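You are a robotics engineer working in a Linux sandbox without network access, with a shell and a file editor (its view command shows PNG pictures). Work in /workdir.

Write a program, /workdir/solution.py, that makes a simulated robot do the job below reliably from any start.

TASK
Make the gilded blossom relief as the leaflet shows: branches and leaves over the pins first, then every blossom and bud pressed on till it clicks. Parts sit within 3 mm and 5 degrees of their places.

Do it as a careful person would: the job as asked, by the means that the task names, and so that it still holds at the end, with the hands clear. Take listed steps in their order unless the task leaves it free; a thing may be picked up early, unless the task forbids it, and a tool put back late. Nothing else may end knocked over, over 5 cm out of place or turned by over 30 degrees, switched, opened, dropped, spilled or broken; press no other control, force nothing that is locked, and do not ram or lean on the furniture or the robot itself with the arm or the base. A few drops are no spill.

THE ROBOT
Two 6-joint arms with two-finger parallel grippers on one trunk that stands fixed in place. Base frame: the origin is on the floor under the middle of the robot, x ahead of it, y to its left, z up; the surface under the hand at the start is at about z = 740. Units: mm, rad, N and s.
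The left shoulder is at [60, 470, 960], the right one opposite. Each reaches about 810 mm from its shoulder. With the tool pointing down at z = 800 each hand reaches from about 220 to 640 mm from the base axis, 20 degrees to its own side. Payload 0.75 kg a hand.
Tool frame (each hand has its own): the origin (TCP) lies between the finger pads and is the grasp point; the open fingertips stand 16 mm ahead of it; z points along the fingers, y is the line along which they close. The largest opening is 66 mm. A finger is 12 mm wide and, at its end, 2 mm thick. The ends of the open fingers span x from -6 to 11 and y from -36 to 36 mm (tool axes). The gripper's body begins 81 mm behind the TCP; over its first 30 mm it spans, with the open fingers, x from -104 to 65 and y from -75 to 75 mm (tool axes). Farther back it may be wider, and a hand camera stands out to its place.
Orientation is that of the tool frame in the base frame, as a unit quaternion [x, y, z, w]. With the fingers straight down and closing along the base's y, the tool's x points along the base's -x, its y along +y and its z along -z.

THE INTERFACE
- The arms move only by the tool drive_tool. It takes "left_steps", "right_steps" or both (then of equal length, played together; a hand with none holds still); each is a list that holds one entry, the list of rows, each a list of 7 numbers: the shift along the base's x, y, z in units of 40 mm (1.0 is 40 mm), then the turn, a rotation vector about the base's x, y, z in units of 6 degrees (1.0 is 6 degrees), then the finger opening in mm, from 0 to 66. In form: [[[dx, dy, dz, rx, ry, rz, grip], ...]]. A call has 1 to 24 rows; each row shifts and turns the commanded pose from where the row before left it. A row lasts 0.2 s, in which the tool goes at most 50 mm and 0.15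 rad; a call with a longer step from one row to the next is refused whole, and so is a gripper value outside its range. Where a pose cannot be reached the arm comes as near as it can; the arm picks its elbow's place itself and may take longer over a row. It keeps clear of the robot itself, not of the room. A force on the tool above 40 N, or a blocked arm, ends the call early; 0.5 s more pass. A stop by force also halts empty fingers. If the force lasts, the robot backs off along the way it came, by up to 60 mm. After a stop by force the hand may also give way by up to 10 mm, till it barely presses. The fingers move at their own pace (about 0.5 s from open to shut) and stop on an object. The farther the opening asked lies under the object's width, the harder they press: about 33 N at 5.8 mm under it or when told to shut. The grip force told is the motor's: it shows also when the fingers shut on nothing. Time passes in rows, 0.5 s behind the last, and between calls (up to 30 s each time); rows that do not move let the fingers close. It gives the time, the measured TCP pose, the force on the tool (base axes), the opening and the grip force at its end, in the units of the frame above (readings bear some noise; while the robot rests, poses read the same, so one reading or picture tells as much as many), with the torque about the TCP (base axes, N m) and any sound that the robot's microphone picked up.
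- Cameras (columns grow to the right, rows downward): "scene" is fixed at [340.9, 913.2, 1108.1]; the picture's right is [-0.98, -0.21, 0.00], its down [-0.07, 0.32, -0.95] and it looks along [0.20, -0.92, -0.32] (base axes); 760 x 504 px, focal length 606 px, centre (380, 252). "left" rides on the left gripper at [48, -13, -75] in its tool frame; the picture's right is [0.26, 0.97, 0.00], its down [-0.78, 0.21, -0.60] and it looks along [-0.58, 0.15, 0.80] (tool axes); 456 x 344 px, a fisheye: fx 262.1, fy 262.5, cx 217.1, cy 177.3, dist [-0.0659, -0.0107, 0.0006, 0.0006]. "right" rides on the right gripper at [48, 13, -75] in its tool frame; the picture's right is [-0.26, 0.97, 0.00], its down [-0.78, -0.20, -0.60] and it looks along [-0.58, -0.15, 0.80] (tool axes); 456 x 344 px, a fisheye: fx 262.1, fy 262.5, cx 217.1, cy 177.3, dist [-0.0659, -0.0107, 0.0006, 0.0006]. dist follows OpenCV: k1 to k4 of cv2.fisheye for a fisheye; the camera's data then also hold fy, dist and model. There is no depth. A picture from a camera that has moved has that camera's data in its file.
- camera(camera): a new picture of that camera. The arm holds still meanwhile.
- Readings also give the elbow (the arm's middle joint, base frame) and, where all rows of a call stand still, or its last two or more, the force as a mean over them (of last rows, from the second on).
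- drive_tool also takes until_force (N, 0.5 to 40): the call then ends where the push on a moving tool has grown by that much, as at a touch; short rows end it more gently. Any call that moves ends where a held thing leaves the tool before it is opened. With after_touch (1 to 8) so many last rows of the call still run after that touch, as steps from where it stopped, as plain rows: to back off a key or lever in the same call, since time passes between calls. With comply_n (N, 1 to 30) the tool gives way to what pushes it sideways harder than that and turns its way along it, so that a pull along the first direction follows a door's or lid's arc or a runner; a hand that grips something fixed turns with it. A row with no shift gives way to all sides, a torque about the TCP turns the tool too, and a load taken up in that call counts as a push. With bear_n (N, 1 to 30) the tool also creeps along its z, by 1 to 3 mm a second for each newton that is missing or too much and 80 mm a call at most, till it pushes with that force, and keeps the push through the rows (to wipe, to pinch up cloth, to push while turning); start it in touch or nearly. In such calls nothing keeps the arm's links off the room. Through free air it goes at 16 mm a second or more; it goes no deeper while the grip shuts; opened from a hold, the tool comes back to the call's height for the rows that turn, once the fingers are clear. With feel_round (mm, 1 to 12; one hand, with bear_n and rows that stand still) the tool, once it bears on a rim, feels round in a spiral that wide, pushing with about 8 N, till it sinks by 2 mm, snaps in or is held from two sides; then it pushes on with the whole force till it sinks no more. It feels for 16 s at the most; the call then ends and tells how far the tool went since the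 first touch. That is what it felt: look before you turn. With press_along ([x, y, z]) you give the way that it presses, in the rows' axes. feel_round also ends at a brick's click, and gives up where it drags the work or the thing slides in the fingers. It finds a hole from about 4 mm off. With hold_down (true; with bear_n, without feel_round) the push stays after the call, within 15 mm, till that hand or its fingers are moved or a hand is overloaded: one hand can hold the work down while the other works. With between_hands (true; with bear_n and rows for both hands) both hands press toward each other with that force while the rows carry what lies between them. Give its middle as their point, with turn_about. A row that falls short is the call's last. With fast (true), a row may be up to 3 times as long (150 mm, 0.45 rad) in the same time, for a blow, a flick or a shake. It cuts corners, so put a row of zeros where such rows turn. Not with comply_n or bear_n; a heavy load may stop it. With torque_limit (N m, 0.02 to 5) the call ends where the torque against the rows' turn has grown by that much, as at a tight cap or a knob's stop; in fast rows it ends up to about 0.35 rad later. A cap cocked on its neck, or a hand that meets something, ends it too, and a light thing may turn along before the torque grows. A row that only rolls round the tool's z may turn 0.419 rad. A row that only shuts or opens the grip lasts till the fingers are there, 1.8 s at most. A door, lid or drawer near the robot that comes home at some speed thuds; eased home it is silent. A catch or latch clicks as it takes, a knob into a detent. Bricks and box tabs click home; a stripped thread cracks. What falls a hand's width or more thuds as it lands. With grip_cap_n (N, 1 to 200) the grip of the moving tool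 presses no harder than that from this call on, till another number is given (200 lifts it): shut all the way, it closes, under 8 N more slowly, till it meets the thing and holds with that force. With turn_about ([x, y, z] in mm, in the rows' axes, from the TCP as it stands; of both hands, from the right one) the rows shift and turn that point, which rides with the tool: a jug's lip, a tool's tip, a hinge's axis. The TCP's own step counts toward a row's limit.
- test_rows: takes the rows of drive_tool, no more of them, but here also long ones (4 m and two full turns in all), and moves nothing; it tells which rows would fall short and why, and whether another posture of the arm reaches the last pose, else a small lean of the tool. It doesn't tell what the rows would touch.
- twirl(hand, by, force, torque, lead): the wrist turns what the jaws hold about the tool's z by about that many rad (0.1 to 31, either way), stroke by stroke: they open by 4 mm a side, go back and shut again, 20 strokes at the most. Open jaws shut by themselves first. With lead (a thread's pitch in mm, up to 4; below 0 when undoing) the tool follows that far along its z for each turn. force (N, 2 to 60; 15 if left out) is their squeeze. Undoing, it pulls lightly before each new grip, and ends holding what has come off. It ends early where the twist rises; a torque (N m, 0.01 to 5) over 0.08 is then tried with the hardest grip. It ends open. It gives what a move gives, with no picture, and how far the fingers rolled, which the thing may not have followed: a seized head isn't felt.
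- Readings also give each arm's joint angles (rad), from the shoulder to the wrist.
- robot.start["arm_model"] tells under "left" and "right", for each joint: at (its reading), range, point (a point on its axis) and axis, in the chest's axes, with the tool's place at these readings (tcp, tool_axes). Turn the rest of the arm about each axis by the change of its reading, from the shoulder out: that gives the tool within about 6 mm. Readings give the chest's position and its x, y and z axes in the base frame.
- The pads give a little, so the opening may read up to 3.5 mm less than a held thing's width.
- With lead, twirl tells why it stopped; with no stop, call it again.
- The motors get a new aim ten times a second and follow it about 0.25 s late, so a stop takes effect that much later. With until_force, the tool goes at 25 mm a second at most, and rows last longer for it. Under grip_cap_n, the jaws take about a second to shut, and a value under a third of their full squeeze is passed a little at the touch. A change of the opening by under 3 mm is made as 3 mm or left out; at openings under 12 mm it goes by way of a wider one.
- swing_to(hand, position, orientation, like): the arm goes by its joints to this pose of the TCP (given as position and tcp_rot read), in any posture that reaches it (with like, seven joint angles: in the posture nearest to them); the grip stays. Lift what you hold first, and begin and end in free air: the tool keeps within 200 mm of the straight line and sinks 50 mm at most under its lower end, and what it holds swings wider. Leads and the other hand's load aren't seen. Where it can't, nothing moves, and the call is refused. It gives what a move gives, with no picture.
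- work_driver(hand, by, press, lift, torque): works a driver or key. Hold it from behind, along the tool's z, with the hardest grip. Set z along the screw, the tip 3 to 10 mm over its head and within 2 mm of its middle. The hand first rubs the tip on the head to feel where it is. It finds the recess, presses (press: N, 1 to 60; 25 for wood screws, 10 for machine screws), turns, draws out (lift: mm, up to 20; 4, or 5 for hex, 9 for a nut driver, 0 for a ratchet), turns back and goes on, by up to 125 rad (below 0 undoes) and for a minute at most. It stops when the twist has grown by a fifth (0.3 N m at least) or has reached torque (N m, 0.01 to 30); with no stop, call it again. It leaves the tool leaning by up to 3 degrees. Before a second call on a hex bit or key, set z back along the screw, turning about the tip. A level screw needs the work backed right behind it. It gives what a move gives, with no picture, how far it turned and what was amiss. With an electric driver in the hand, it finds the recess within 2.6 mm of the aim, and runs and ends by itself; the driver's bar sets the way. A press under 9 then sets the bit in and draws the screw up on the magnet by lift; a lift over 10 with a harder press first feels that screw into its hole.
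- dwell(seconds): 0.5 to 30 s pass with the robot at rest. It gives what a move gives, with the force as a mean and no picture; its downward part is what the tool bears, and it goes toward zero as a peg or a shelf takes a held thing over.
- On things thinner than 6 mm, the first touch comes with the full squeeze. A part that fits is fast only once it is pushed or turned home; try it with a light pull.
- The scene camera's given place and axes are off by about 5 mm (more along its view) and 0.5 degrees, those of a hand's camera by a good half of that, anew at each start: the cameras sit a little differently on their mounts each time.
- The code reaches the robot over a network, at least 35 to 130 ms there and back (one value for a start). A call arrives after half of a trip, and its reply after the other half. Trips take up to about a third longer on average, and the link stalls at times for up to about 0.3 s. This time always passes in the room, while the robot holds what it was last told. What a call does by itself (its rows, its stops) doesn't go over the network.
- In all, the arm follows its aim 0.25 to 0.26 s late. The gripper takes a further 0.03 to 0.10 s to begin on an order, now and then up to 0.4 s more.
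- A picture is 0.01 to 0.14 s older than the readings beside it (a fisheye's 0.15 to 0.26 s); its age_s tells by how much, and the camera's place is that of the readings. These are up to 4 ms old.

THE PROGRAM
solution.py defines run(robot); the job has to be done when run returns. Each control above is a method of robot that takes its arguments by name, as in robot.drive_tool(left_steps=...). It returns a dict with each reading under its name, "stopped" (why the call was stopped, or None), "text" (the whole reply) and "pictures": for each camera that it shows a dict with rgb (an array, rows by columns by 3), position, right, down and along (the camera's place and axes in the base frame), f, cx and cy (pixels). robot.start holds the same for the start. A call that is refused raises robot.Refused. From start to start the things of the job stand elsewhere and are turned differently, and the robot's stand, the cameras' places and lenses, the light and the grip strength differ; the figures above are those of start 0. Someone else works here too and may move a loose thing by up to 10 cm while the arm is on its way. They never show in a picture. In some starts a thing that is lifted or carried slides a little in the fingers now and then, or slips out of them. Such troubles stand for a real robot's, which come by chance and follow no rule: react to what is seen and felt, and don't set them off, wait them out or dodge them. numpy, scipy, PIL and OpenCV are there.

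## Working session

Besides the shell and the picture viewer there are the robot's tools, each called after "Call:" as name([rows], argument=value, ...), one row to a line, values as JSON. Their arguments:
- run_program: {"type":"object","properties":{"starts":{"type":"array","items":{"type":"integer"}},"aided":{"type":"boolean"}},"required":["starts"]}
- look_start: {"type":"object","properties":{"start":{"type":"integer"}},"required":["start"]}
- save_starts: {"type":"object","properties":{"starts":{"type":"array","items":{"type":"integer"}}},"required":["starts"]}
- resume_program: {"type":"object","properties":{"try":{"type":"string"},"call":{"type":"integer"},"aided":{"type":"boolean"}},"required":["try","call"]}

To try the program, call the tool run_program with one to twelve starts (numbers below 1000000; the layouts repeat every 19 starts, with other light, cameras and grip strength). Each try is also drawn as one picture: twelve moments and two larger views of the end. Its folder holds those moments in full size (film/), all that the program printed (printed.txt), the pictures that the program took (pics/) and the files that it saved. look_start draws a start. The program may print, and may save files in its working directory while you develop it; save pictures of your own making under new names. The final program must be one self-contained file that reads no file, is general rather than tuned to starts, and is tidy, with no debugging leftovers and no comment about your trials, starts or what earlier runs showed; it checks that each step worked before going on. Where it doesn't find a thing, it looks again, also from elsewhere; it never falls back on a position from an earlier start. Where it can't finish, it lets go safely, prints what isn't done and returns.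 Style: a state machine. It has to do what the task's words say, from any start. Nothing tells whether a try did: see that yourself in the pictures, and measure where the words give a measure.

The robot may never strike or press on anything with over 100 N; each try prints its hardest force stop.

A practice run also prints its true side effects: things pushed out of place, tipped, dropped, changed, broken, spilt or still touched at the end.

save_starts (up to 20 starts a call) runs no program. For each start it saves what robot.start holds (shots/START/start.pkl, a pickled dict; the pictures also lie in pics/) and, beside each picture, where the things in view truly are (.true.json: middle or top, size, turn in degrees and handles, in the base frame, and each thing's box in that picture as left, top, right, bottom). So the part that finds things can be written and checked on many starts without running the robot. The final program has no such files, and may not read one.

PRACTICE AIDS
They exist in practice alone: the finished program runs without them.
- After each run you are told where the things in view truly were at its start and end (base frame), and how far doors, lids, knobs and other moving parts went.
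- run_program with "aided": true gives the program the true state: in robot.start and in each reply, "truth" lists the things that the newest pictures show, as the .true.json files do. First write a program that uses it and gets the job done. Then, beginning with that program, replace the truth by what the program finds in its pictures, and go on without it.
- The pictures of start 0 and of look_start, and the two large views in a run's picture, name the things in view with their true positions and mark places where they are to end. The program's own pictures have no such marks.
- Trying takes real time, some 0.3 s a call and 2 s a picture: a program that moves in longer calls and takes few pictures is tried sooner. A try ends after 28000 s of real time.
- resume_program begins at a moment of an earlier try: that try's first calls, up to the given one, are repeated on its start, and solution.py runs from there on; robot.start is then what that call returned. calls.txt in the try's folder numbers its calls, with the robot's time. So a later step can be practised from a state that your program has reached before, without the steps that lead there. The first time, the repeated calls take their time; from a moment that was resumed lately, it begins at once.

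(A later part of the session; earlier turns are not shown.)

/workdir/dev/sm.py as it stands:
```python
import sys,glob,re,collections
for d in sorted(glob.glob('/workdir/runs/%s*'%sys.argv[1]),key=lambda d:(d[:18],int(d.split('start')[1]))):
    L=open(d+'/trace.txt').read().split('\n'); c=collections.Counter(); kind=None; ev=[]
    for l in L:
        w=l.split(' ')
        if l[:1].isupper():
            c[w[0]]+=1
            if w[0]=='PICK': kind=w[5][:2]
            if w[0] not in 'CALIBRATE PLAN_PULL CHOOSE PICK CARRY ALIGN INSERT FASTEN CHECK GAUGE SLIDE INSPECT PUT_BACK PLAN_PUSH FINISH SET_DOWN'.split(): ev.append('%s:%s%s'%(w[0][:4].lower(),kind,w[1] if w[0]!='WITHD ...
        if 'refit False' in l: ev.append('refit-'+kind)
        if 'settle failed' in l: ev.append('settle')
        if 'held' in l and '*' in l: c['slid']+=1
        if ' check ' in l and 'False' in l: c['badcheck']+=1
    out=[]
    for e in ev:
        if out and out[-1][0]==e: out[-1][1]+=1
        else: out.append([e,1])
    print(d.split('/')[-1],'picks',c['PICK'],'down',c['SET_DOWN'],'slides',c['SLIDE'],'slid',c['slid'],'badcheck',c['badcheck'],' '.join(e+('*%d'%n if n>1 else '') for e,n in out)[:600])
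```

```bash
cd /workdir/dev; cat src/g_job.py
```

```text
# ---------------------------------------------------------------- the job

WORK_POSE = 360, -32, -np.pi / 2  # x, y and yaw of the panel at which the arms reach all its pins
CLEAR = 68.  # the height over the table at which the hand travels
MOST_SETBACKS, MOST_ERRANDS = 20, 150
ROSETTE_FLATS = 33.3
STRIDE, GIVE = 15., .3  # in sliding the panel: the hand's step, and its rise for each N that bears on it too hard
SWEEPS = [(-.8, 0), (-1.8, 0), (-1.2, .9), (-1.2, -.9), (-2.6, 0)]  # where tries at a pin begin: outward, across
STEPS = [BRANCHES, [LEAF], [WHITE, PINK, BUD]]
FIRST_VIEWS = [(370, 300), (560, 300), (480, 480), (340, 110)]  # for the left arm; mirrored for the right
MORE_VIEWS = [(660, 200), (640, 420), (330, 480), (480, 200), (600, 40), (260, 250), (450, 600), (440, 370)]


class Dropped(Exception):
    """The part has left the fingers."""


class Job:
    """A state machine: each method from `calibrate` on is a state and returns the next one."""

    def __init__(self, robot):
        self.robot, self.arms = robot, [Arm(robot, side) for side in ('left', 'right')]
        self.scene = Scene(self.arms)
        self.planner = Planner(self.scene, self.arms)
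        self.arm = self.errand = self.stroke = self.hold = None
        self.home = None     # where the panel lay at first
        self.panel = None    # the panel's pose as the working hand saw it last
        self.seat = None     # the held part's goal in the panel's axes
        self.lost = None     # the kind of part to hunt for, and where it was last
        self.stuck = None    # a part that can't be gripped where it lies
        self.turned = None   # a place whose part sits askew
        self.trouble = None  # why the job has to be given up
        self.step = 0        # of the leaflet
        self.setbacks = 0    # since a part was last fitted
        self.misses = 0      # of the held part's pins
        self.errands = 0

    def run(self):
        state = self.calibrate
        while state:
            try:
                state = state()
            except Dropped:
                state = self.recover
            except self.robot.Refused:
                state = self.report if self.trouble else self.set_down if self.hold else self.finish
                self.trouble = 'the robot refused a move'

    def setback(self, state):
        self.setbacks += 1
        return state

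    def lose(self, kind, pose):
        self.lost = kind.upright, pose[:2, 3]
        return self.setback(self.hunt)

    def giving_up(self):
        if not self.trouble and (self.setbacks > MOST_SETBACKS or self.errands > MOST_ERRANDS):
            self.trouble = 'too many tries went wrong'
        return bool(self.trouble)

    # -------- moving and looking

    def use(self, arm):
        """Makes an arm the working one, with the other out of its way."""
        for other in self.arms:
            if other is not arm:
                self.park(other)
        self.arm = arm

    def park(self, arm):
        if not arm.parked:
            self.arm, point = arm, (300, 560 * arm.sign, 960)
            self.travel(frame(pointing(arm.bearing(point), 0), point))
            arm.parked = True

    def check_hold(self):
        if self.hold and self.arm.opening < 3:
            raise Dropped

    def extremes(self):
        """The points of the hand and of what it holds that may come lowest, in the tool's axes."""
        held = [] if self.hold is None else [apply(self.hold.pose, self.hold.kind.skin)]
        return np.vstack([TIP, HAND_BODY] + held)

    def rise(self, height):
        """Goes straight up till the hand and what it holds are that high over the table."""
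        tool = self.arm.tool()
        missing = self.scene.table + height - apply(tool, self.extremes())[:, 2].min()
        if missing > 5:
            self.arm.move([shift(0, 0, missing) @ tool])
            self.check_hold()

    def travel(self, goal):
        self.rise(CLEAR)
        self.arm.move(self.arm.route(goal, self.extremes()))
        self.check_hold()

    def settle(self, goal, tolerance, point=TIP, askew=.03):
        """Brings a point of the tool onto its goal, in free air; tells whether it came near."""
        for _ in range(4):
            miss, turn = self.arm.miss(goal, point), norm(logm(goal[:3, :3].T @ self.arm.tool()[:3, :3]))
            if norm(miss) > 12 or turn > askew:
                self.arm.move([goal], 12)
            elif norm(miss * (1, 1, .5)) > tolerance:
                self.arm.nudge(miss, point)
            self.check_hold()
            if self.arm.halted:
                return False
            if self.arm.force[2] > 12:
                self.arm.press(0)
                break
        return norm(self.arm.miss(goal, point)) < tolerance + 3

    def look(self):
        return self.scene.view(self.arm, self.arm.photograph())

    def look_at(self, target, distance, swing=0., roll=0., least_tilt=0.):
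        """Looks with the tool pointing at a target, leaning no more than the reach needs."""
        arm, target = self.arm, np.array([*target[:2], self.scene.table + 10])
        for tilt in np.arange(least_tilt, .9, .03):
            turn = pointing(arm.bearing(target) + swing, tilt) @ rz(roll)
            tool = frame(turn, target - distance * turn[:, 2])
            if arm.stretch(tool) < REACH - 10:
                break
        if self.hold is None:
            arm.grip = OPEN
        self.travel(tool)
        return self.look()

    def nearer_arm(self, point):
        return min(self.arms, key=lambda arm: arm.distance(point) - (80 if arm is self.arm else 0))

    def find_panel(self, view=None):
        """Tells whether a view shows the panel; if it doesn't, finds it from higher up and from other sides."""
        targets = [self.scene.panel[:2, 3]] * 2 + [(450, 0), (560, 0), (380, 120), (380, -120)]
        for number, target in enumerate([None] + targets if view else targets):
            if target is not None:
                view = self.look_at(target, 260, roll=.5 * (number % 3 - 1))
            if self.scene.find_panel(view, self.in_hand()):
                self.panel = view.panel
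                return target is None
        self.trouble = 'the panel is not to be found'
        return False

    def in_hand(self):
        return [] if self.hold is None else [(self.errand.kind.solids, self.arm.fingers @ self.hold.pose)]

    def missing(self):
        """The kinds of which fewer parts are known than there are open places."""
        return [kind for kind in KINDS if sum(part.kind.upright is kind for part in self.scene.parts)
                < sum(place.kind is kind and place.filled is None for place in self.scene.places)]

    def survey(self, target, distance, roll=0.):
        view = self.look_at(target, distance, roll=roll)
        self.scene.find_panel(view, anywhere=False)
        return view

    def look_round(self, target, distance, tilt):
        """Views of a point from two sides, taken as they are asked for."""
        arm, *tools = self.planner.viewpoints(target, distance, tilt, self.arm, self.setbacks)
        for tool in tools:
            self.use(arm)
            arm.grip = OPEN
            self.travel(tool)
            view = self.look()
            self.scene.find_panel(view, anywhere=False)
            yield view

    def follow_up(self, view, kind, target):
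        """Goes near to what looks most like a kind in a view, any way up; tells whether that is one."""
        tried, (distance, half) = [], (200, 40) if kind in BRANCHES else (175, 25)
        for match in self.scene.find_fallen([view], kind, target, 200):
            point = apply(match.pose, [0, 0, kind.level])
            if match.score > .4 and len(tried) < 2 and all(norm(point - other) > 25 for other in tried):
                tried.append(point)
                for best in self.scene.find_fallen(list(self.look_round(point, distance, .35)), kind, point, half)[:1]:
                    if best.score > .62:
                        self.scene.add_fallen(kind, best.pose)
                        return True
        return False

    # -------- gripping, and getting a part onto its pins

    def gripping_pose(self):
        """The tool's pose for the errand's grip on its part, if the arm can take it."""
        arm, part, grip = self.errand.arm, self.errand.part, self.errand.grip
        return self.planner.best_turn(arm, part.kind, grip.tool, grip, part.pose, self.planner.columns(part))[1]

    def grip_flats(self, tool):
        """A rosette gripped over its corners twists in the fingers, so the hand turns till it closes on two flats."""
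        arm, part, grip = self.arm, self.errand.part, self.errand.grip
        columns = self.planner.columns(part)
        ways = [[part.pose @ frame(rz(turn * sense)) @ inv(part.pose) @ tool for turn in (15 * DEG, 30 * DEG)]
                for sense in (1, -1)]
        for turned in min(ways, key=lambda way: self.planner.cost(arm, way[-1], grip, columns)):
            if arm.opening < ROSETTE_FLATS + .8 or self.planner.cost(arm, turned, grip, columns) > TIGHT:
                break
            arm.set_grip(grip.opening)
            self.settle(shift(0, 0, 7) @ turned, 2)
            self.settle(turned, 1)
            arm.set_grip(0)

    def outward(self):
        """Level axes at the hand: away from the shoulder, and across."""
        return rz(self.arm.bearing(self.arm.tool()[:3, 3]))

    def held_at(self, height, out=0., across=0.):
        """The tool's pose with the part's underside over its seat, that high over the table."""
        offset = self.outward() @ [out, across, height - self.seat[2, 3]]
        return shift(offset) @ self.panel @ self.seat @ inv(self.hold.pose)

    def held_now(self):
        """The held part's pose in the panel's axes."""
        return inv(self.panel) @ self.arm.tool() @ self.hold.pose

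    def height(self):
        return self.held_now()[2, 3]

    def off_seat(self):
        """How far the held part is from over its seat: outward and across."""
        return (self.outward().T @ self.panel[:3, :3] @ (self.held_now() - self.seat)[:3, 3])[:2]

    def step_to(self, *where):
        point = self.hold.pose[:3, 3]
        self.arm.nudge(self.arm.miss(self.held_at(*where), point), point, free=False)
        self.check_hold()

    def descend(self, height, out=0., across=0.):
        """Lets the part down in short steps till it is at the height or rests on something; tells which."""
        forces = []
        while self.height() > height + .7 and len(forces) < 9:
            before = self.height()
            self.step_to(max(before - 2.5, height - .5), out, across)
            forces.append(self.arm.force[2])
            if before - self.height() < 1.3 and forces[-1] > min(*forces, 3) + 2.5:
                break
        return self.height() < height + 1

    def pass_ledge(self, ledge, out, across):
        """Lets the part down inward of its seat; if it comes to rest on the ledge, sweeps it outward till it drops."""
        if self.descend(ledge - 3.7, out, across):
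            return True
        for _ in range(7):
            out = max(self.off_seat()[0] + 1, out + .4)
            self.step_to(self.height() - (.6 if self.arm.force[2] > 7 else 1.5), out, across)
            if self.height() < ledge - 2.7 or self.off_seat()[0] > 2.3:
                break
        return self.height() < ledge - 2.7

    def press_till_click(self, forces, point):
        """Presses harder and harder, unless the hand slides off."""
        start = apply(self.arm.tool(), point)
        for force in forces:
            if self.arm.clicked or norm((apply(self.arm.tool(), point) - start) * (1, 1, .4)) > 3.5:
                break
            self.arm.press(force, point)
        self.arm.press(0)

    def lift_off(self):
        self.arm.press(0)
        self.rise(PIN_TOP + 12)

    def let_go(self, back_off=0):
        self.arm.press(0)
        self.hold = None
        self.arm.set_grip(self.errand.grip.width + 12)
        if back_off:
            self.arm.move([self.arm.tool() @ shift(0, 0, -back_off)], 12)
        self.rise(CLEAR)

    # -------- the states

    def calibrate(self):
        """Each hand looks at the panel from several sides, which tells the arm's errors; then both seek the parts."""
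        for arm in self.arms:
            self.use(arm)
            self.find_panel()
            if self.trouble:
                return self.finish
            for distance, swing, roll, tilt in ((140, -.4, 0, .2), (130, .5, -.3, 0), (130, 0, .6, .5)):
                middle = self.scene.panel[:2, 3]
                self.find_panel(self.look_at(middle, distance, swing * arm.sign, roll * arm.sign, tilt))
        self.scene.settle_waists()
        for arm, (x, y) in product(self.arms[::-1], FIRST_VIEWS):
            self.use(arm)
            self.scene.find_parts(self.survey((x, y * arm.sign), 200), (x, y * arm.sign))
        return self.search if self.missing() else self.plan_pull

    def search(self):
        """Looks for missing parts all over the table; after setbacks also for such as have tumbled."""
        roll = .6 * ((self.setbacks + 1) % 3 - 1)
        sides = self.arms[::-1] if self.missing()[0] in CLICKING else self.arms
        for arm, (x, y) in product(sides, MORE_VIEWS + FIRST_VIEWS):
            if not self.missing():
                break
            self.use(arm)
            target = x, y * arm.sign
            view = self.survey(target, 170, roll)
            lookalikes = BRANCHES if self.missing()[0] in BRANCHES else []
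            self.scene.find_parts(view, target, list(dict.fromkeys(lookalikes + self.missing())))
            if self.setbacks > 1:
                for kind in self.missing():
                    self.follow_up(view, kind, target)
        if self.missing():
            self.setbacks += 2
        return self.plan_pull

    def hunt(self):
        """Looks for a part that fell or was moved, round about where it was last."""
        kind, last = self.lost
        for off in (0, 0), *CIRCLE[4::8] * 160:
            target = np.r_[np.clip(last + off, (250, -600), (780, 600)), self.scene.table + 10]
            if any(self.follow_up(view, kind, target) for view in self.look_round(target, 290, .1)):
                return self.plan_pull
        return self.search if self.missing() else self.plan_pull

    def plan_pull(self):
        """Sets fallen parts upright, and draws the panel within reach once nothing lies in its way."""
        if self.giving_up():
            return self.choose
        self.errand = self.planner.righting(self.setbacks)
        if self.errand:
            return self.pick
        goal, begun = flat(*WORK_POSE[:2], self.scene.table, WORK_POSE[2]), self.seat is not None
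        if distance_left(self.scene.panel, goal) < (40 if begun and self.setbacks < 3 else 20):
            return self.choose
        self.stroke = self.planner.pull(goal)
        if self.stroke is None:
            return self.choose
< truncated lines 333-398 >
...m, and looks for it anew."""
        part = self.stuck
        way = self.planner.dragging(part)
        far = min(arm.distance(part.pose[:2, 3]) for arm in self.arms) > FAR_REACH
        if far and part.kind.upright is LEAF and (way is None or self.setbacks > 1):
            return self.plan_rake
        if way:
            arm, start, end = way
            self.use(arm)
            arm.grip = OPEN
            self.travel(stand_off(arm, part.pose @ start, CLEAR))
            if self.scene.refit(self.look(), part, .5):
                tool, arm.grip = part.pose @ start, 0
                if self.settle(stand_off(arm, tool, 14), 2.5) and self.settle(shift(0, 0, 3) @ tool, .8):
                    arm.move([shift(0, 0, -5) @ part.pose @ pose for pose in way_between(start, end)], 2, free=False)
        self.scene.parts.remove(part)
        return self.lose(part.kind, part.pose)

    def plan_rake(self):
        """A rosette beyond the fingers' reach is raked in with a branch, which comes off its pins for that."""
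        scene = self.scene
        for place in scene.places:
            if place.kind is RAKE and place.filled is not None:
                scene.parts.append(Part(RAKE, scene.panel @ place.filled, True))
                place.filled = None
        branch = next((part for part in scene.parts if part.kind is RAKE), None)
        self.errand = branch and self.planner.raking(branch, self.stuck, self.setbacks)
        return self.pick if self.errand else self.setback(self.plan_pull)

    def rake(self):
        """Lays the branch's free end behind the far part and draws that in."""
        arm, grip, part = self.arm, self.errand.grip, self.errand.far_part
        way = self.planner.sweep(arm, grip, part, self.planner.columns(part), self.setbacks)[1]
        tools = [pose @ grip.raking @ inv(self.hold.pose) for pose in way]
        self.travel(shift(0, 0, CLEAR) @ tools[0])
        if self.settle(shift(0, 0, 18) @ tools[0], 2.5):
            arm.move(tools, 5, free=False)
            part.pose, part.known = way[-1] @ shift(-RAKE_GAP, 0, 0) @ inv(way[0]) @ part.pose, False
        return self.setback(self.set_down)

    def pick(self):
        """Comes down to the errand's part in two stages, and finds it anew at each."""
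        arm, part = self.errand.arm, self.errand.part
        self.errands += 1
        self.use(arm)
        for height, opening in (CLEAR, OPEN), (27, self.errand.grip.opening + 2):
            tool = self.gripping_pose()
            if tool is None:
                return self.setback(self.plan_pull)
            arm.grip = opening
            if height == CLEAR:
                self.travel(stand_off(arm, tool, height))
            elif not self.settle(stand_off(arm, tool, height), 2.5):
                return self.setback(self.plan_pull)
            if not self.scene.refit(self.look(), part, .55 if part.known else .75):
                self.scene.parts.remove(part)
                return self.lose(part.kind, part.pose)
        return self.grasp

    def grasp(self):
        """Shuts the fingers on the part and sees by their opening that they have it."""
        errand, tool = self.errand, self.gripping_pose()
        arm, part, grip = errand.arm, errand.part, errand.grip
        arm.grip = grip.opening
        if tool is None or not (self.settle(shift(0, 0, 9) @ tool, 2.5) and self.settle(tool, 1)):
            return self.setback(self.plan_pull)
        arm.set_grip(0)
        self.scene.parts.remove(part)
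        if part.kind is LEAF:
            self.grip_flats(tool)
        if not -7 < arm.opening - grip.width < 5 or arm.opening < 3:
            arm.set_grip(grip.opening)
            return self.lose(part.kind, part.pose)
        self.hold, self.misses = errand.take(), 0
        return self.carry if errand.place else self.rake if errand.far_part else self.set_down

    def carry(self):
        """Brings the part over its place, turned so that the hand has most room."""
        arm, place = self.arm, self.errand.place
        self.panel = self.scene.panel
        tool = self.planner.best_turn(arm, place.kind, inv(self.hold.pose), self.errand.grip, self.panel @ place.pose,
                                      self.planner.columns(place))[1]
        if tool is None or self.giving_up():
            return self.setback(self.set_down)
        self.seat = inv(self.panel) @ tool @ self.hold.pose
        self.travel(self.held_at(CLEAR))
        return self.align

    def align(self):
        """Sees the part and the panel in one picture, and comes down to just over the pins."""
        while True:
            planned, view = self.held_at(CLEAR), self.look()
            if not self.scene.fit_held(view, self.hold):
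                return self.setback(self.set_down)
            if not self.find_panel(view):
                return self.setback(self.carry)
            change = untwist(inv(planned) @ self.held_at(CLEAR))
            if norm(change[:3]) > .12 or norm(change[3:]) > 10:
                return self.setback(self.carry)
            if self.height() < PIN_TOP + 14 and norm(change[:3]) < .04:
                unsure = self.hold.kind is BUD or (self.hold.kind in CLICKING and self.misses)
                return self.gauge if unsure and not self.hold.gauged else self.insert
            if not self.settle(self.held_at(PIN_TOP + 9), 1.5, self.hold.pose[:3, 3], .012):
                return self.setback(self.carry)

    def gauge(self):
        """Rests the socket's rim on the pin, which tells how deep the part really sits in the fingers."""
        self.settle(self.held_at(PIN_TOP + 4, 0, 4.7), 1, self.hold.pose[:3, 3])
        if not self.descend(PIN_TOP - 5, 0, 4.7):
            self.hold.gauge(inv(self.arm.fingers)[:3, 3], np.clip(self.height() - PIN_TOP, -4, 4))
        self.lift_off()
        return self.insert

    def insert(self):
        """Threads the part onto its pins."""
        kind, point = self.hold.kind, self.hold.pose[:3, 3]
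        out, across = SWEEPS[self.misses % len(SWEEPS)]
        if kind in CLICKING:
            out -= .6
        self.arm.clicked = False
        self.settle(self.held_at(PIN_TOP + 6, out, across), 1.5, point, .012)
        self.settle(self.held_at(PIN_TOP + 3, out, across), .6, point)
        self.scene.loosen_panel(1, .005)
        if not (self.pass_ledge(PIN_TOP, out, across) or self.arm.clicked):
            return self.withdraw
        if kind in CLICKING:
            self.descend(SHOULDER + 2.5)
        elif self.pass_ledge(SHOULDER, out - .3, across):
            self.descend(FACE)
        else:
            return self.withdraw
        return self.fasten

    def fasten(self):
        """Sees that the part sits square on its pins, presses it on if it clicks, and lets go."""
        arm, kind, place = self.arm, self.hold.kind, self.errand.place
        if not arm.clicked:
            view = self.look()
            if not (self.scene.fit_held(view, self.hold) and self.find_panel(view)):
                return self.withdraw
            error = inv(self.seat) @ self.held_now()
            if (norm(error[:2, 3]) > 3 or error[2, 3] > (5 if kind in CLICKING else 3) or lean_of(error) > 6 * DEG
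                    or (abs(yaw_of(error)) > 3 * DEG and kind is not BUD)):
                return self.withdraw
        if kind in CLICKING:
            self.press_till_click((7, 12, 17, 22, 27), self.hold.pose[:3, 3])
            if not arm.clicked and norm(self.off_seat()) > 3:
                return self.withdraw
        place.filled = self.seat
        self.let_go()
        return self.check

    def withdraw(self):
        """Lifts a part that has missed its pins, for another try."""
        self.lift_off()
        self.misses += 1
        return self.setback(self.align if self.misses < 6 else self.set_down)

    def check(self):
        """Sees whether the part that was let go sits in its place, and whether it has been heard to click."""
        arm, place = self.arm, self.errand.place
        arm.set_grip(OPEN)
        view = self.look()
        self.find_panel(view)
        seated = self.scene.check_place(view, place)
        if not seated:
            view = self.look_at(apply(self.scene.panel, place.pose[:3, 3]), 110, roll=.4)
            self.find_panel(view)
            seated = self.scene.check_place(view, place)
        place.clicked, arm.clicked = place.clicked or (arm.clicked and place.kind in CLICKING), False
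        if place.clicked or (seated and place.kind not in CLICKING):
            self.setbacks = 0
            return self.choose
        place.presses += 1
        return self.press_home if seated and place.presses % 4 else self.reopen

    def press_home(self):
        """Presses a blossom that hasn't clicked in the fingers with the shut fingertips."""
        arm, place = self.arm, self.errand.place
        top = apply(self.panel @ place.filled, [0, 0, place.kind.discs[0, 3]])
        tools = [Grip(top, arm.bearing(top), tilt, top[2] - 5 * np.sin(tilt), 0).tool for tilt in TILTS[:4]]
        tool = next((tool for tool in tools if arm.reaches(tool)), tools[-1])
        arm.grip = 0
        self.travel(shift(0, 0, 30) @ tool)
        self.find_panel(self.look())
        tool = shift(apply(self.panel @ place.filled, [0, 0, place.kind.discs[0, 3]]) - top) @ tool
        if self.settle(shift(0, 0, 8) @ tool, 1.5) and self.settle(shift(0, 0, 2.5) @ tool, .7):
            arm.nudge(arm.miss(shift(0, 0, -1) @ tool), free=False)
            self.press_till_click((8, 16, 22, 28, 33, 37), TIP)
        self.rise(CLEAR + 10)
        return self.check

    def reopen(self):
        """A part that doesn't sit right counts as loose again."""
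        place = self.errand.place
        place.filled = None
        self.step = min(self.step, next(n for n, kinds in enumerate(STEPS) if place.kind in kinds))
        return self.lose(place.kind, self.scene.panel @ place.pose)

    def set_down(self):
        """Puts the held part on the table and sees how it lies."""
        errand, arm, scene = self.errand, self.arm, self.scene
        self.travel(shift(0, 0, CLEAR) @ self.planner.landing(errand, self.hold)[0])
        scene.fit_held(self.look(), self.hold)
        tool, *swivel = self.planner.landing(errand, self.hold)
        self.travel(shift(0, 0, CLEAR) @ tool)
        self.settle(shift(0, 0, 8) @ tool, 2.5)
        for height in (3, -1.5):
            arm.nudge(arm.miss(shift(0, 0, height) @ tool), free=False)
        if swivel:
            arm.move(swivel, 8, free=False)
        self.check_hold()
        self.let_go(back_off=25)
        part, arm.grip = Part(errand.kind, errand.spot, True), OPEN
        if errand.part.kind in KINDS:
            self.travel(stand_off(arm, tool, CLEAR))
            if scene.refit(self.look(), part, .7):
                scene.parts.append(part)
                return self.plan_pull
        return self.lose(part.kind, part.pose)

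    def recover(self):
        """A part has slipped out of the fingers."""
        self.hold = None
        self.scene.loosen_panel(1, .005)
        return self.lose(self.errand.kind, self.arm.tool())

    def inspect(self):
        """Before the next step, sees that all that has been fitted and could have shifted still sits right."""
        scene = self.scene
        unseen = [place for place in scene.places
                  if place.filled is not None and (place.kind in PETALLED or not scene.fast(place))]
        for u in (-70, 70):
            view = self.look_at(apply(scene.panel, [u, 0, 0]), 150)
            if self.find_panel(view):
                unseen = [place for place in unseen if not scene.check_place(view, place)]
        for place in unseen:
            view = self.look_at(apply(scene.panel, place.pose[:3, 3]), 110, roll=-.4)
            if not ((self.find_panel(view) and scene.check_place(view, place)) or scene.fast(place)):
                self.errand = Errand(self.arm, Part(place.kind, scene.panel @ place.filled), None, place)
                return self.check
        for place in scene.places:
            if abs(place.askew) > 3 * DEG and place.twists < 6 and not self.trouble:
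                self.turned = place
                return self.straighten
        unfilled = {place.kind for place in scene.places if place.filled is None}
        self.step = next((step for step, kinds in enumerate(STEPS) if unfilled & set(kinds)), None)
        return self.put_back if self.step is None else self.choose

    def straighten(self):
        """Grips a rosette or blossom that has got turned on its pin, and turns it back while bearing lightly on it."""
        place = self.turned

        def seen_askew():
            view = self.look()
            return self.find_panel(view) and self.scene.check_place(view, place) and abs(place.askew) > 1.5 * DEG

        place.twists += 1
        way = self.planner.turning(place)
        if way is None:
            return self.inspect
        arm, grip, tool = way
        self.use(arm)
        arm.grip = grip.opening
        self.travel(stand_off(arm, self.scene.panel @ place.filled @ tool, 45))
        if seen_askew():
            tool = self.panel @ place.filled @ tool
            if self.settle(shift(0, 0, 25) @ tool, 2) and self.settle(shift(0, 0, 1) @ tool, 1):
                for _ in range(3):
                    pin = self.panel @ place.pose
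                    arm.set_grip(0)
                    arm.move([pin @ flat(0, 0, -1, -place.askew) @ inv(pin) @ arm.tool()], 5, free=False)
                    arm.press(0)
                    arm.set_grip(grip.opening)
                    if not seen_askew():
                        break
        self.rise(CLEAR)
        return self.inspect

    def put_back(self):
        self.setbacks = 0
        return self.plan_push

    def plan_push(self):
        """Pushes the panel back to where it lay."""
        if self.home is None or self.setbacks > 6 or distance_left(self.scene.panel, self.home) < 20:
            return self.finish
        self.stroke = self.planner.push(self.home)
        if self.stroke is None or self.planner.clearing(self.stroke.poses, 0)[0]:
            return self.finish
        return self.slide

    def finish(self):
        """Takes both hands clear."""
        for arm in self.arms:
            self.park(arm)
        return self.report

    def report(self):
        faults = []
        for place in self.scene.places:
            if place.filled is None or (place.kind in CLICKING and not place.clicked):
                faults.append('the %s is not fitted' % place)
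            elif abs(place.askew) > 5 * DEG:
                faults.append('the %s sits askew' % place)
        if self.home is not None and distance_left(self.scene.panel, self.home) > 45:
            faults.append('the panel is not back where it lay')
        print('Not done: %s.' % '; '.join(filter(None, [self.trouble] + faults)) if faults else 'The relief is made.')


def run(robot):
    Job(robot).run()
```

Call:
run_program(starts=[421,404,78,418], aided=true)

```text
start 421: the program ran to its end; ended at 2121 s after 1743 calls; force stops 0; side effects: none; picture: runs/059_start421/film.png
truly, at the start (base frame, mm): gilded panel middle [549.0, 2.0, 758.0], turned -90.0 degrees; thick branch middle [470.0, 272.0, 744.0], turned -101.0 degrees; long branch middle [631.0, 319.0, 744.0], turned -113.0 degrees; forked branch middle [503.0, 479.0, 744.0], turned -71.0 degrees; bent branch middle [404.0, 299.0, 744.0], turned -102.0 degrees; leaf rosette middle [634.0, 207.0, 744.0], turned -76.0 degrees; leaf rosette middle [729.0, 231.0, 744.0], turned -71.0 degrees; leaf rosette middle [674.0, 308.0, 744.0], turned -75.0 degrees; white blossom middle [341.0, -80.0, 747.0], turned -120.0 degrees; white blossom middle [532.0, -265.0, 747.0], turned -63.0 degrees; white blossom middle [687.0, -340.0, 747.0], turned -60.0 degrees; white blossom middle [396.0, -397.0, 747.0], turned -32.0 degrees; white blossom middle [644.0, -228.0, 747.0], turned 36.0 degrees; pink blossom middle [372.0, -168.0, 747.0], turned 45.0 degrees; pink blossom middle [580.0, -326.0, 747.0], turned 83.0 degrees; pink blossom middle [582.0, -206.0, 747.0], turned 122.0 degrees
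truly, at the end (base frame, mm): gilded panel middle [556.0, -7.0, 758.0], turned -89.0 degrees; thick branch middle [493.0, 73.0, 764.0], turned -89.0 degrees; long branch middle [595.0, -69.0, 764.0], turned -89.0 degrees; forked branch middle [579.0, 72.0, 764.0], turned -89.0 degrees; bent branch middle [514.0, -68.0, 764.0], turned -89.0 degrees; leaf rosette middle [467.0, 31.0, 764.0], turned 150.0 degrees; leaf rosette middle [614.0, 15.0, 764.0], turned -89.0 degrees; white blossom middle [520.0, 37.0, 776.0], turned -88.0 degrees; white blossom middle [609.0, 69.0, 776.0], turned -17.0 degrees; white blossom middle [607.0, -80.0, 776.0], turned 55.0 degrees; white blossom middle [483.0, 97.0, 776.0], turned 128.0 degrees; pink blossom middle [641.0, -35.0, 776.0], turned 55.0 degrees; pink blossom middle [549.0, 81.0, 776.0], turned 127.0 degrees; pink blossom middle [589.0, 119.0, 776.0], turned -161.0 degrees; pink blossom middle [564.0, -27.0, 776.0], turned -89.0 degrees; red bud middle [468.0, 31.0, 778.0], turned -128.0 degrees
The relief is made.
calls 1743 views 307 clock 2121.3 cpu 182 wall 1899

start 404: the program ran to its end; ended at 2521 s after 2036 calls; force stops 0; side effects: none; picture: runs/059_start404/film.png
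truly, at the start (base frame, mm): gilded panel middle [496.0, 37.0, 758.0], turned -83.0 degrees; thick branch middle [438.0, 298.0, 744.0], turned -114.0 degrees; long branch middle [595.0, 317.0, 744.0], turned -124.0 degrees; forked branch middle [489.0, 496.0, 744.0], turned -77.0 degrees; bent branch middle [527.0, 316.0, 744.0], turned -98.0 degrees; leaf rosette middle [669.0, 215.0, 744.0], turned -109.0 degrees; leaf rosette middle [664.0, 294.0, 744.0], turned -79.0 degrees; leaf rosette middle [724.0, 319.0, 744.0], turned -68.0 degrees; white blossom middle [319.0, -79.0, 747.0], turned -103.0 degrees; white blossom middle [511.0, -262.0, 747.0], turned -49.0 degrees; white blossom middle [711.0, -226.0, 747.0], turned -56.0 degrees; white blossom middle [320.0, -296.0, 747.0], turned -24.0 degrees; white blossom middle [649.0, -183.0, 747.0], turned 34.0 degrees; pink blossom middle [416.0, -191.0, 747.0], turned 72.0 degrees; pink blossom middle [515.0, -375.0, 747.0], turned 117.0 degrees; pink blossom middle [569.0, -198.0, 747.0], turned 123.0 degrees
truly, at the end (base frame, mm): gilded panel middle [497.0, 32.0, 758.0], turned -84.0 degrees; thick branch middle [429.0, 106.0, 764.0], turned -84.0 degrees; long branch middle [542.0, -27.0, 764.0], turned -84.0 degrees; forked branch middle [515.0, 111.0, 764.0], turned -84.0 degrees; bent branch middle [461.0, -33.0, 764.0], turned -84.0 degrees; leaf rosette middle [406.0, 63.0, 764.0], turned 156.0 degrees; leaf rosette middle [554.0, 57.0, 764.0], turned -85.0 degrees; white blossom middle [445.0, 1.0, 776.0], turned -85.0 degrees; white blossom middle [458.0, 73.0, 776.0], turned 59.0 degrees; white blossom middle [545.0, 112.0, 776.0], turned 60.0 degrees; white blossom middle [554.0, -38.0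, 776.0], turned 59.0 degrees; white blossom middle [417.0, 130.0, 776.0], turned 131.0 degrees; pink blossom middle [456.0, -62.0, 776.0], turned 131.0 degrees; pink blossom middle [585.0, 11.0, 776.0], turned 131.0 degrees; pink blossom middle [483.0, 119.0, 776.0], turned 133.0 degrees; pink blossom middle [520.0, 160.0, 776.0], turned -156.0 degrees
The relief is made.
calls 2036 views 356 clock 2521.4 cpu 218 wall 2137

start 78: the program ran to its end; ended at 2379 s after 2032 calls; force stops 0; side effects: none; picture: runs/059_start78/film.png
truly, at the start (base frame, mm): gilded panel middle [550.0, 16.0, 758.0], turned -92.0 degrees; thick branch middle [382.0, 278.0, 744.0], turned -149.0 degrees; long branch middle [622.0, 291.0, 744.0], turned -122.0 degrees; forked branch middle [441.0, 474.0, 744.0], turned -100.0 degrees; bent branch middle [510.0, 308.0, 744.0], turned -85.0 degrees; leaf rosette middle [696.0, 215.0, 744.0], turned -89.0 degrees; leaf rosette middle [686.0, 289.0, 744.0], turned -63.0 degrees; leaf rosette middle [680.0, 388.0, 744.0], turned -32.0 degrees; white blossom middle [355.0, -162.0, 747.0], turned -67.0 degrees; white blossom middle [447.0, -190.0, 747.0], turned -29.0 degrees; white blossom middle [502.0, -255.0, 747.0], turned -4.0 degrees; white blossom middle [428.0, -422.0, 747.0], turned -25.0 degrees; white blossom middle [642.0, -221.0, 747.0], turned 20.0 degrees; pink blossom middle [440.0, -249.0, 747.0], turned 65.0 degrees; pink blossom middle [564.0, -309.0, 747.0], turned 107.0 degrees; pink blossom middle [576.0, -219.0, 747.0], turned 109.0 degrees
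truly, at the end (base frame, mm): gilded panel middle [546.0, 5.0, 758.0], turned -91.0 degrees; thick branch middle [487.0, 86.0, 764.0], turned -91.0 degrees; long branch middle [583.0, -59.0, 764.0], turned -91.0 degrees; forked branch middle [573.0, 82.0, 764.0], turned -91.0 degrees; bent branch middle [502.0, -55.0, 764.0], turned -91.0 degrees; leaf rosette middle [544.0, -80.0, 764.0], turned -151.0 degrees; leaf rosette middle [606.0, 23.0, 764.0], turned -92.0 degrees; leaf rosette middle [459.0, 46.0, 764.0], turned -151.0 degrees; white blossom middle [512.0, 50.0, 776.0], turned -20.0 degrees; white blossom middle [595.0, -71.0, 776.0], turned 53.0 degrees; white blossom middle [478.0, 111.0, 776.0], turned 53.0 degrees; white blossom middle [491.0, -19.0, 776.0], turned 54.0 degrees; white blossom middle [603.0, 79.0, 776.0], turned 52.0 degrees; pink blossom middle [494.0, -84.0, 776.0], turned 125.0 degrees; pink blossom middle [630.0, -27.0, 776.0], turned 125.0 degrees; pink blossom middle [543.0, 93.0, 776.0], turned 126.0 degrees
The relief is made.
calls 2032 views 355 clock 2378.7 cpu 204 wall 2176

start 418: the program ran to its end; ended at 2048 s after 1701 calls; force stops 0; side effects: none; picture: runs/059_start418/film.png
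truly, at the start (base frame, mm): gilded panel middle [536.0, -75.0, 758.0], turned -91.0 degrees; thick branch middle [387.0, 198.0, 744.0], turned -126.0 degrees; long branch middle [606.0, 191.0, 744.0], turned -132.0 degrees; forked branch middle [356.0, 370.0, 744.0], turned -98.0 degrees; bent branch middle [528.0, 211.0, 744.0], turned -83.0 degrees; leaf rosette middle [620.0, 125.0, 744.0], turned -111.0 degrees; leaf rosette middle [696.0, 197.0, 744.0], turned -66.0 degrees; leaf rosette middle [710.0, 306.0, 744.0], turned 0.0 degrees; white blossom middle [366.0, -298.0, 747.0], turned -85.0 degrees; white blossom middle [505.0, -373.0, 747.0], turned -57.0 degrees; white blossom middle [579.0, -425.0, 747.0], turned -44.0 degrees; white blossom middle [502.0, -548.0, 747.0], turned -11.0 degrees; white blossom middle [736.0, -284.0, 747.0], turned 12.0 degrees; pink blossom middle [442.0, -322.0, 747.0], turned 53.0 degrees; pink blossom middle [395.0, -411.0, 747.0], turned 94.0 degrees; pink blossom middle [614.0, -294.0, 747.0], turned 122.0 degrees
truly, at the end (base frame, mm): gilded panel middle [522.0, -74.0, 758.0], turned -90.0 degrees; thick branch middle [460.0, 7.0, 764.0], turned -90.0 degrees; long branch middle [560.0, -136.0, 764.0], turned -90.0 degrees; forked branch middle [546.0, 4.0, 764.0], turned -90.0 degrees; bent branch middle [480.0, -134.0, 764.0], turned -90.0 degrees; leaf rosette middle [434.0, -34.0, 764.0], turned -149.0 degrees; leaf rosette middle [522.0, -158.0, 764.0], turned -150.0 degrees; leaf rosette middle [581.0, -53.0, 764.0], turned -30.0 degrees; white blossom middle [467.0, -99.0, 776.0], turned -17.0 degrees; white blossom middle [486.0, -29.0, 776.0], turned 54.0 degrees; white blossom middle [451.0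, 31.0, 776.0], turned 55.0 degrees; white blossom middle [572.0, -148.0, 776.0], turned 126.0 degrees; white blossom middle [576.0, 2.0, 776.0], turned 54.0 degrees; pink blossom middle [530.0, -93.0, 776.0], turned 126.0 degrees; pink blossom middle [472.0, -164.0, 776.0], turned -161.0 degrees; pink blossom middle [516.0, 15.0, 776.0], turned 127.0 degrees
The relief is made.
calls 1701 views 305 clock 2048.3 cpu 185 wall 1739
```

```bash
cd /workdir; grep -E "^TRUTH|settle failed|NO WAY" runs/059_*/trace.txt | cut -c1-260; cd dev; python3 sm.py 059
```

```text
runs/059_start404/trace.txt:TRUTH after 0:+1/+0.4 1:+0/+0.2 2:+0/-0.6 4:-1/-1.2 6:+1/+1.4 7:+0/+0.2 8:+2/+1.9 9:+0/-0.0 10:+1/-0.1 11:+0/-1.4 12:+0/-0.2
runs/059_start404/trace.txt:TRUTH disturbed 0:-21/+0.0 1:+17/+0.0 2:-18/+0.0 4:+18/+0.0 6:-18/+0.0 7:-20/+0.0 8:-8/+0.0 9:+11/+0.0 10:-14/+0.0 11:-19/+0.0 12:-16/+0.0
runs/059_start404/trace.txt:TRUTH after 0:+0/-0.8 1:+1/+0.1 2:+0/-0.0 4:+1/+0.3 6:+0/-1.0 7:+0/-0.2 8:+0/-0.2 9:+1/+0.0 10:+0/-0.4 11:+0/-0.6 12:+0/+0.0
runs/059_start418/trace.txt:TRUTH after 0:+0/+0.0 1:+0/-0.1 2:+0/+0.1 4:+0/-0.2 5:-1/-1.1 7:+0/-0.9 8:+0/+0.4 9:+0/-0.1 10:+0/-0.2 11:-1/-2.0 12:+0/-0.2
runs/059_start418/trace.txt:TRUTH disturbed 0:+10/+0.0 1:+11/+0.0 2:-17/+0.0 4:+18/+0.0 5:-3/+0.0 7:+4/+0.0 8:+5/+0.0 9:-6/+0.0 10:-8/+0.0 11:+12/+0.0 12:-18/+0.0
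runs/059_start418/trace.txt:TRUTH after 0:+1/-0.3 1:+0/-0.2 2:+1/-0.1 4:+1/+0.9 5:+0/-0.3 7:+0/-0.3 8:+1/+1.2 9:+0/-0.5 10:+0/+0.0 11:+1/+0.1 12:+0/-0.2
runs/059_start421/trace.txt:TRUTH after 0:+0/+0.1 1:+1/+1.1 2:+0/-0.6 3:+0/+0.3 4:+0/+0.1 6:+1/+0.7 8:+2/+1.7 9:+2/+1.1 10:+1/+1.4 11:+0/-0.0 12:+1/+0.5
runs/059_start421/trace.txt:TRUTH disturbed 0:-15/+0.0 1:+17/+0.0 2:-10/+0.0 3:-19/+0.0 4:-14/+0.0 6:-4/+0.0 8:+3/+0.0 9:-10/+0.0 10:+11/+0.0 11:-16/+0.0 12:+15/+0.0
runs/059_start421/trace.txt:TRUTH after 0:+0/+0.8 1:+2/+2.2 2:-1/-1.0 3:-1/-0.2 4:-1/-0.6 6:+0/+0.2 8:+0/+0.7 9:-1/-0.3 10:+0/+0.6 11:-1/-0.7 12:+0/-0.0
runs/059_start78/trace.txt:TRUTH after 0:-1/-0.5 1:+0/+0.5 2:+0/-0.0 4:+0/-0.1 6:+0/+0.2 7:+0/-0.3 8:-1/-0.0 9:+1/+0.8 10:+0/+1.3 11:-1/-0.5 12:-1/-0.3
runs/059_start78/trace.txt:TRUTH disturbed 0:-20/+0.0 1:-12/+0.0 2:-15/+0.0 4:+12/+0.0 6:+15/+0.0 7:+7/+0.0 8:-20/+0.0 9:-11/+0.0 10:-6/+0.0 11:+10/+0.0 12:+14/+0.0
runs/059_start78/trace.txt:TRUTH after 0:-1/-0.9 1:+0/+0.4 2:-1/-0.2 4:+0/+0.7 6:+0/+0.8 7:+0/-0.5 8:-1/+0.4 9:-1/-0.4 10:-1/-0.5 11:+0/+0.5 12:+0/-0.2
059_start78 picks 25 down 5 slides 5 slid 16 badcheck 54 with:bu*8 stra:bu#1294 trut:buafter dist:buleaf stra:bu#1326 dist:buleaf stra:bu#1340 dist:buleaf stra:bu#1352 dist:bupink stra:bu#1366 dist:bupink stra:bu#1381 dist:bupink stra:bu#1393 dist:bupink stra:bu#1407 dist:bupink stra:bu#1423 dist:buwhite stra:bu#1436 dist:buwhite stra:bu#1450 dist:buwhite stra:bu#1463 dist:buwhite stra:bu#1478 dist:buwhite stra:bu#1491 trut:budisturbed stra:bu#1527 stra:bu#1563 stra:bu#1594 stra:bu#1632 stra:bu#1667 stra:bu#1703 stra:bu#1736 stra:bu#1768 stra:bu#1800 stra:bu#1837 stra:bu#1872 stra:bu#1906 stra:bu#1939 trut:buafter
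059_start404 picks 33 down 9 slides 5 slid 9 badcheck 52 with:be refit-le hunt:le#447 drag:le#461 plan:le#461 drag:be#490 plan:be#490 rake:be#504 refit-le hunt:le#530 drag:le#543 plan:le#543 rake:be#556 with:le trut:buafter dist:buleaf stra:bu#1360 dist:buleaf stra:bu#1374 dist:buleaf stra:bu#1399 dist:bupink stra:bu#1415 dist:bupink stra:bu#1429 dist:bupink stra:bu#1442 dist:bupink stra:bu#1456 dist:bupink stra:bu#1470 dist:buwhite stra:bu#1484 dist:buwhite stra:bu#1497 dist:buwhite stra:bu#1513 dist:buwhite stra:bu#1526 dist:buwhite stra:bu#1540 trut:budisturbed stra:bu#1579 stra:bu#1613 stra:bu#1643 stra:bu#1674 stra:bu#1705 stra:bu#1733 stra:bu#
059_start418 picks 25 down 5 slides 4 slid 5 badcheck 52 trut:buafter dist:buleaf stra:bu#1065 dist:buleaf stra:bu#1080 dist:buleaf stra:bu#1094 dist:bupink stra:bu#1106 dist:bupink stra:bu#1119 dist:bupink stra:bu#1133 dist:bupink stra:bu#1149 dist:bupink stra:bu#1166 dist:buwhite stra:bu#1178 dist:buwhite stra:bu#1193 dist:buwhite stra:bu#1207 dist:buwhite stra:bu#1222 dist:buwhite stra:bu#1236 trut:budisturbed stra:bu#1272 stra:bu#1301 stra:bu#1333 stra:bu#1365 stra:bu#1390 stra:bu#1420 stra:bu#1451 stra:bu#1480 stra:bu#1513 stra:bu#1541 stra:bu#1570 stra:bu#1598 stra:bu#1629 trut:buafter
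059_start421 picks 25 down 4 slides 5 slid 5 badcheck 51 with:fo with:bu*2 trut:buafter dist:buleaf stra:bu#1094 dist:buleaf stra:bu#1108 dist:buleaf stra:bu#1122 dist:bupink stra:bu#1135 dist:bupink stra:bu#1148 dist:bupink stra:bu#1161 dist:bupink stra:bu#1174 dist:bupink stra:bu#1187 dist:buwhite stra:bu#1199 dist:buwhite stra:bu#1213 dist:buwhite stra:bu#1230 dist:buwhite stra:bu#1242 dist:buwhite stra:bu#1258 trut:budisturbed stra:bu#1288 stra:bu#1316 stra:bu#1356 stra:bu#1396 stra:bu#1424 stra:bu#1449 stra:bu#1477 stra:bu#1505 stra:bu#1535 stra:bu#1566 stra:bu#1594 stra:bu#1621 stra:bu#1651 trut:buafter
```

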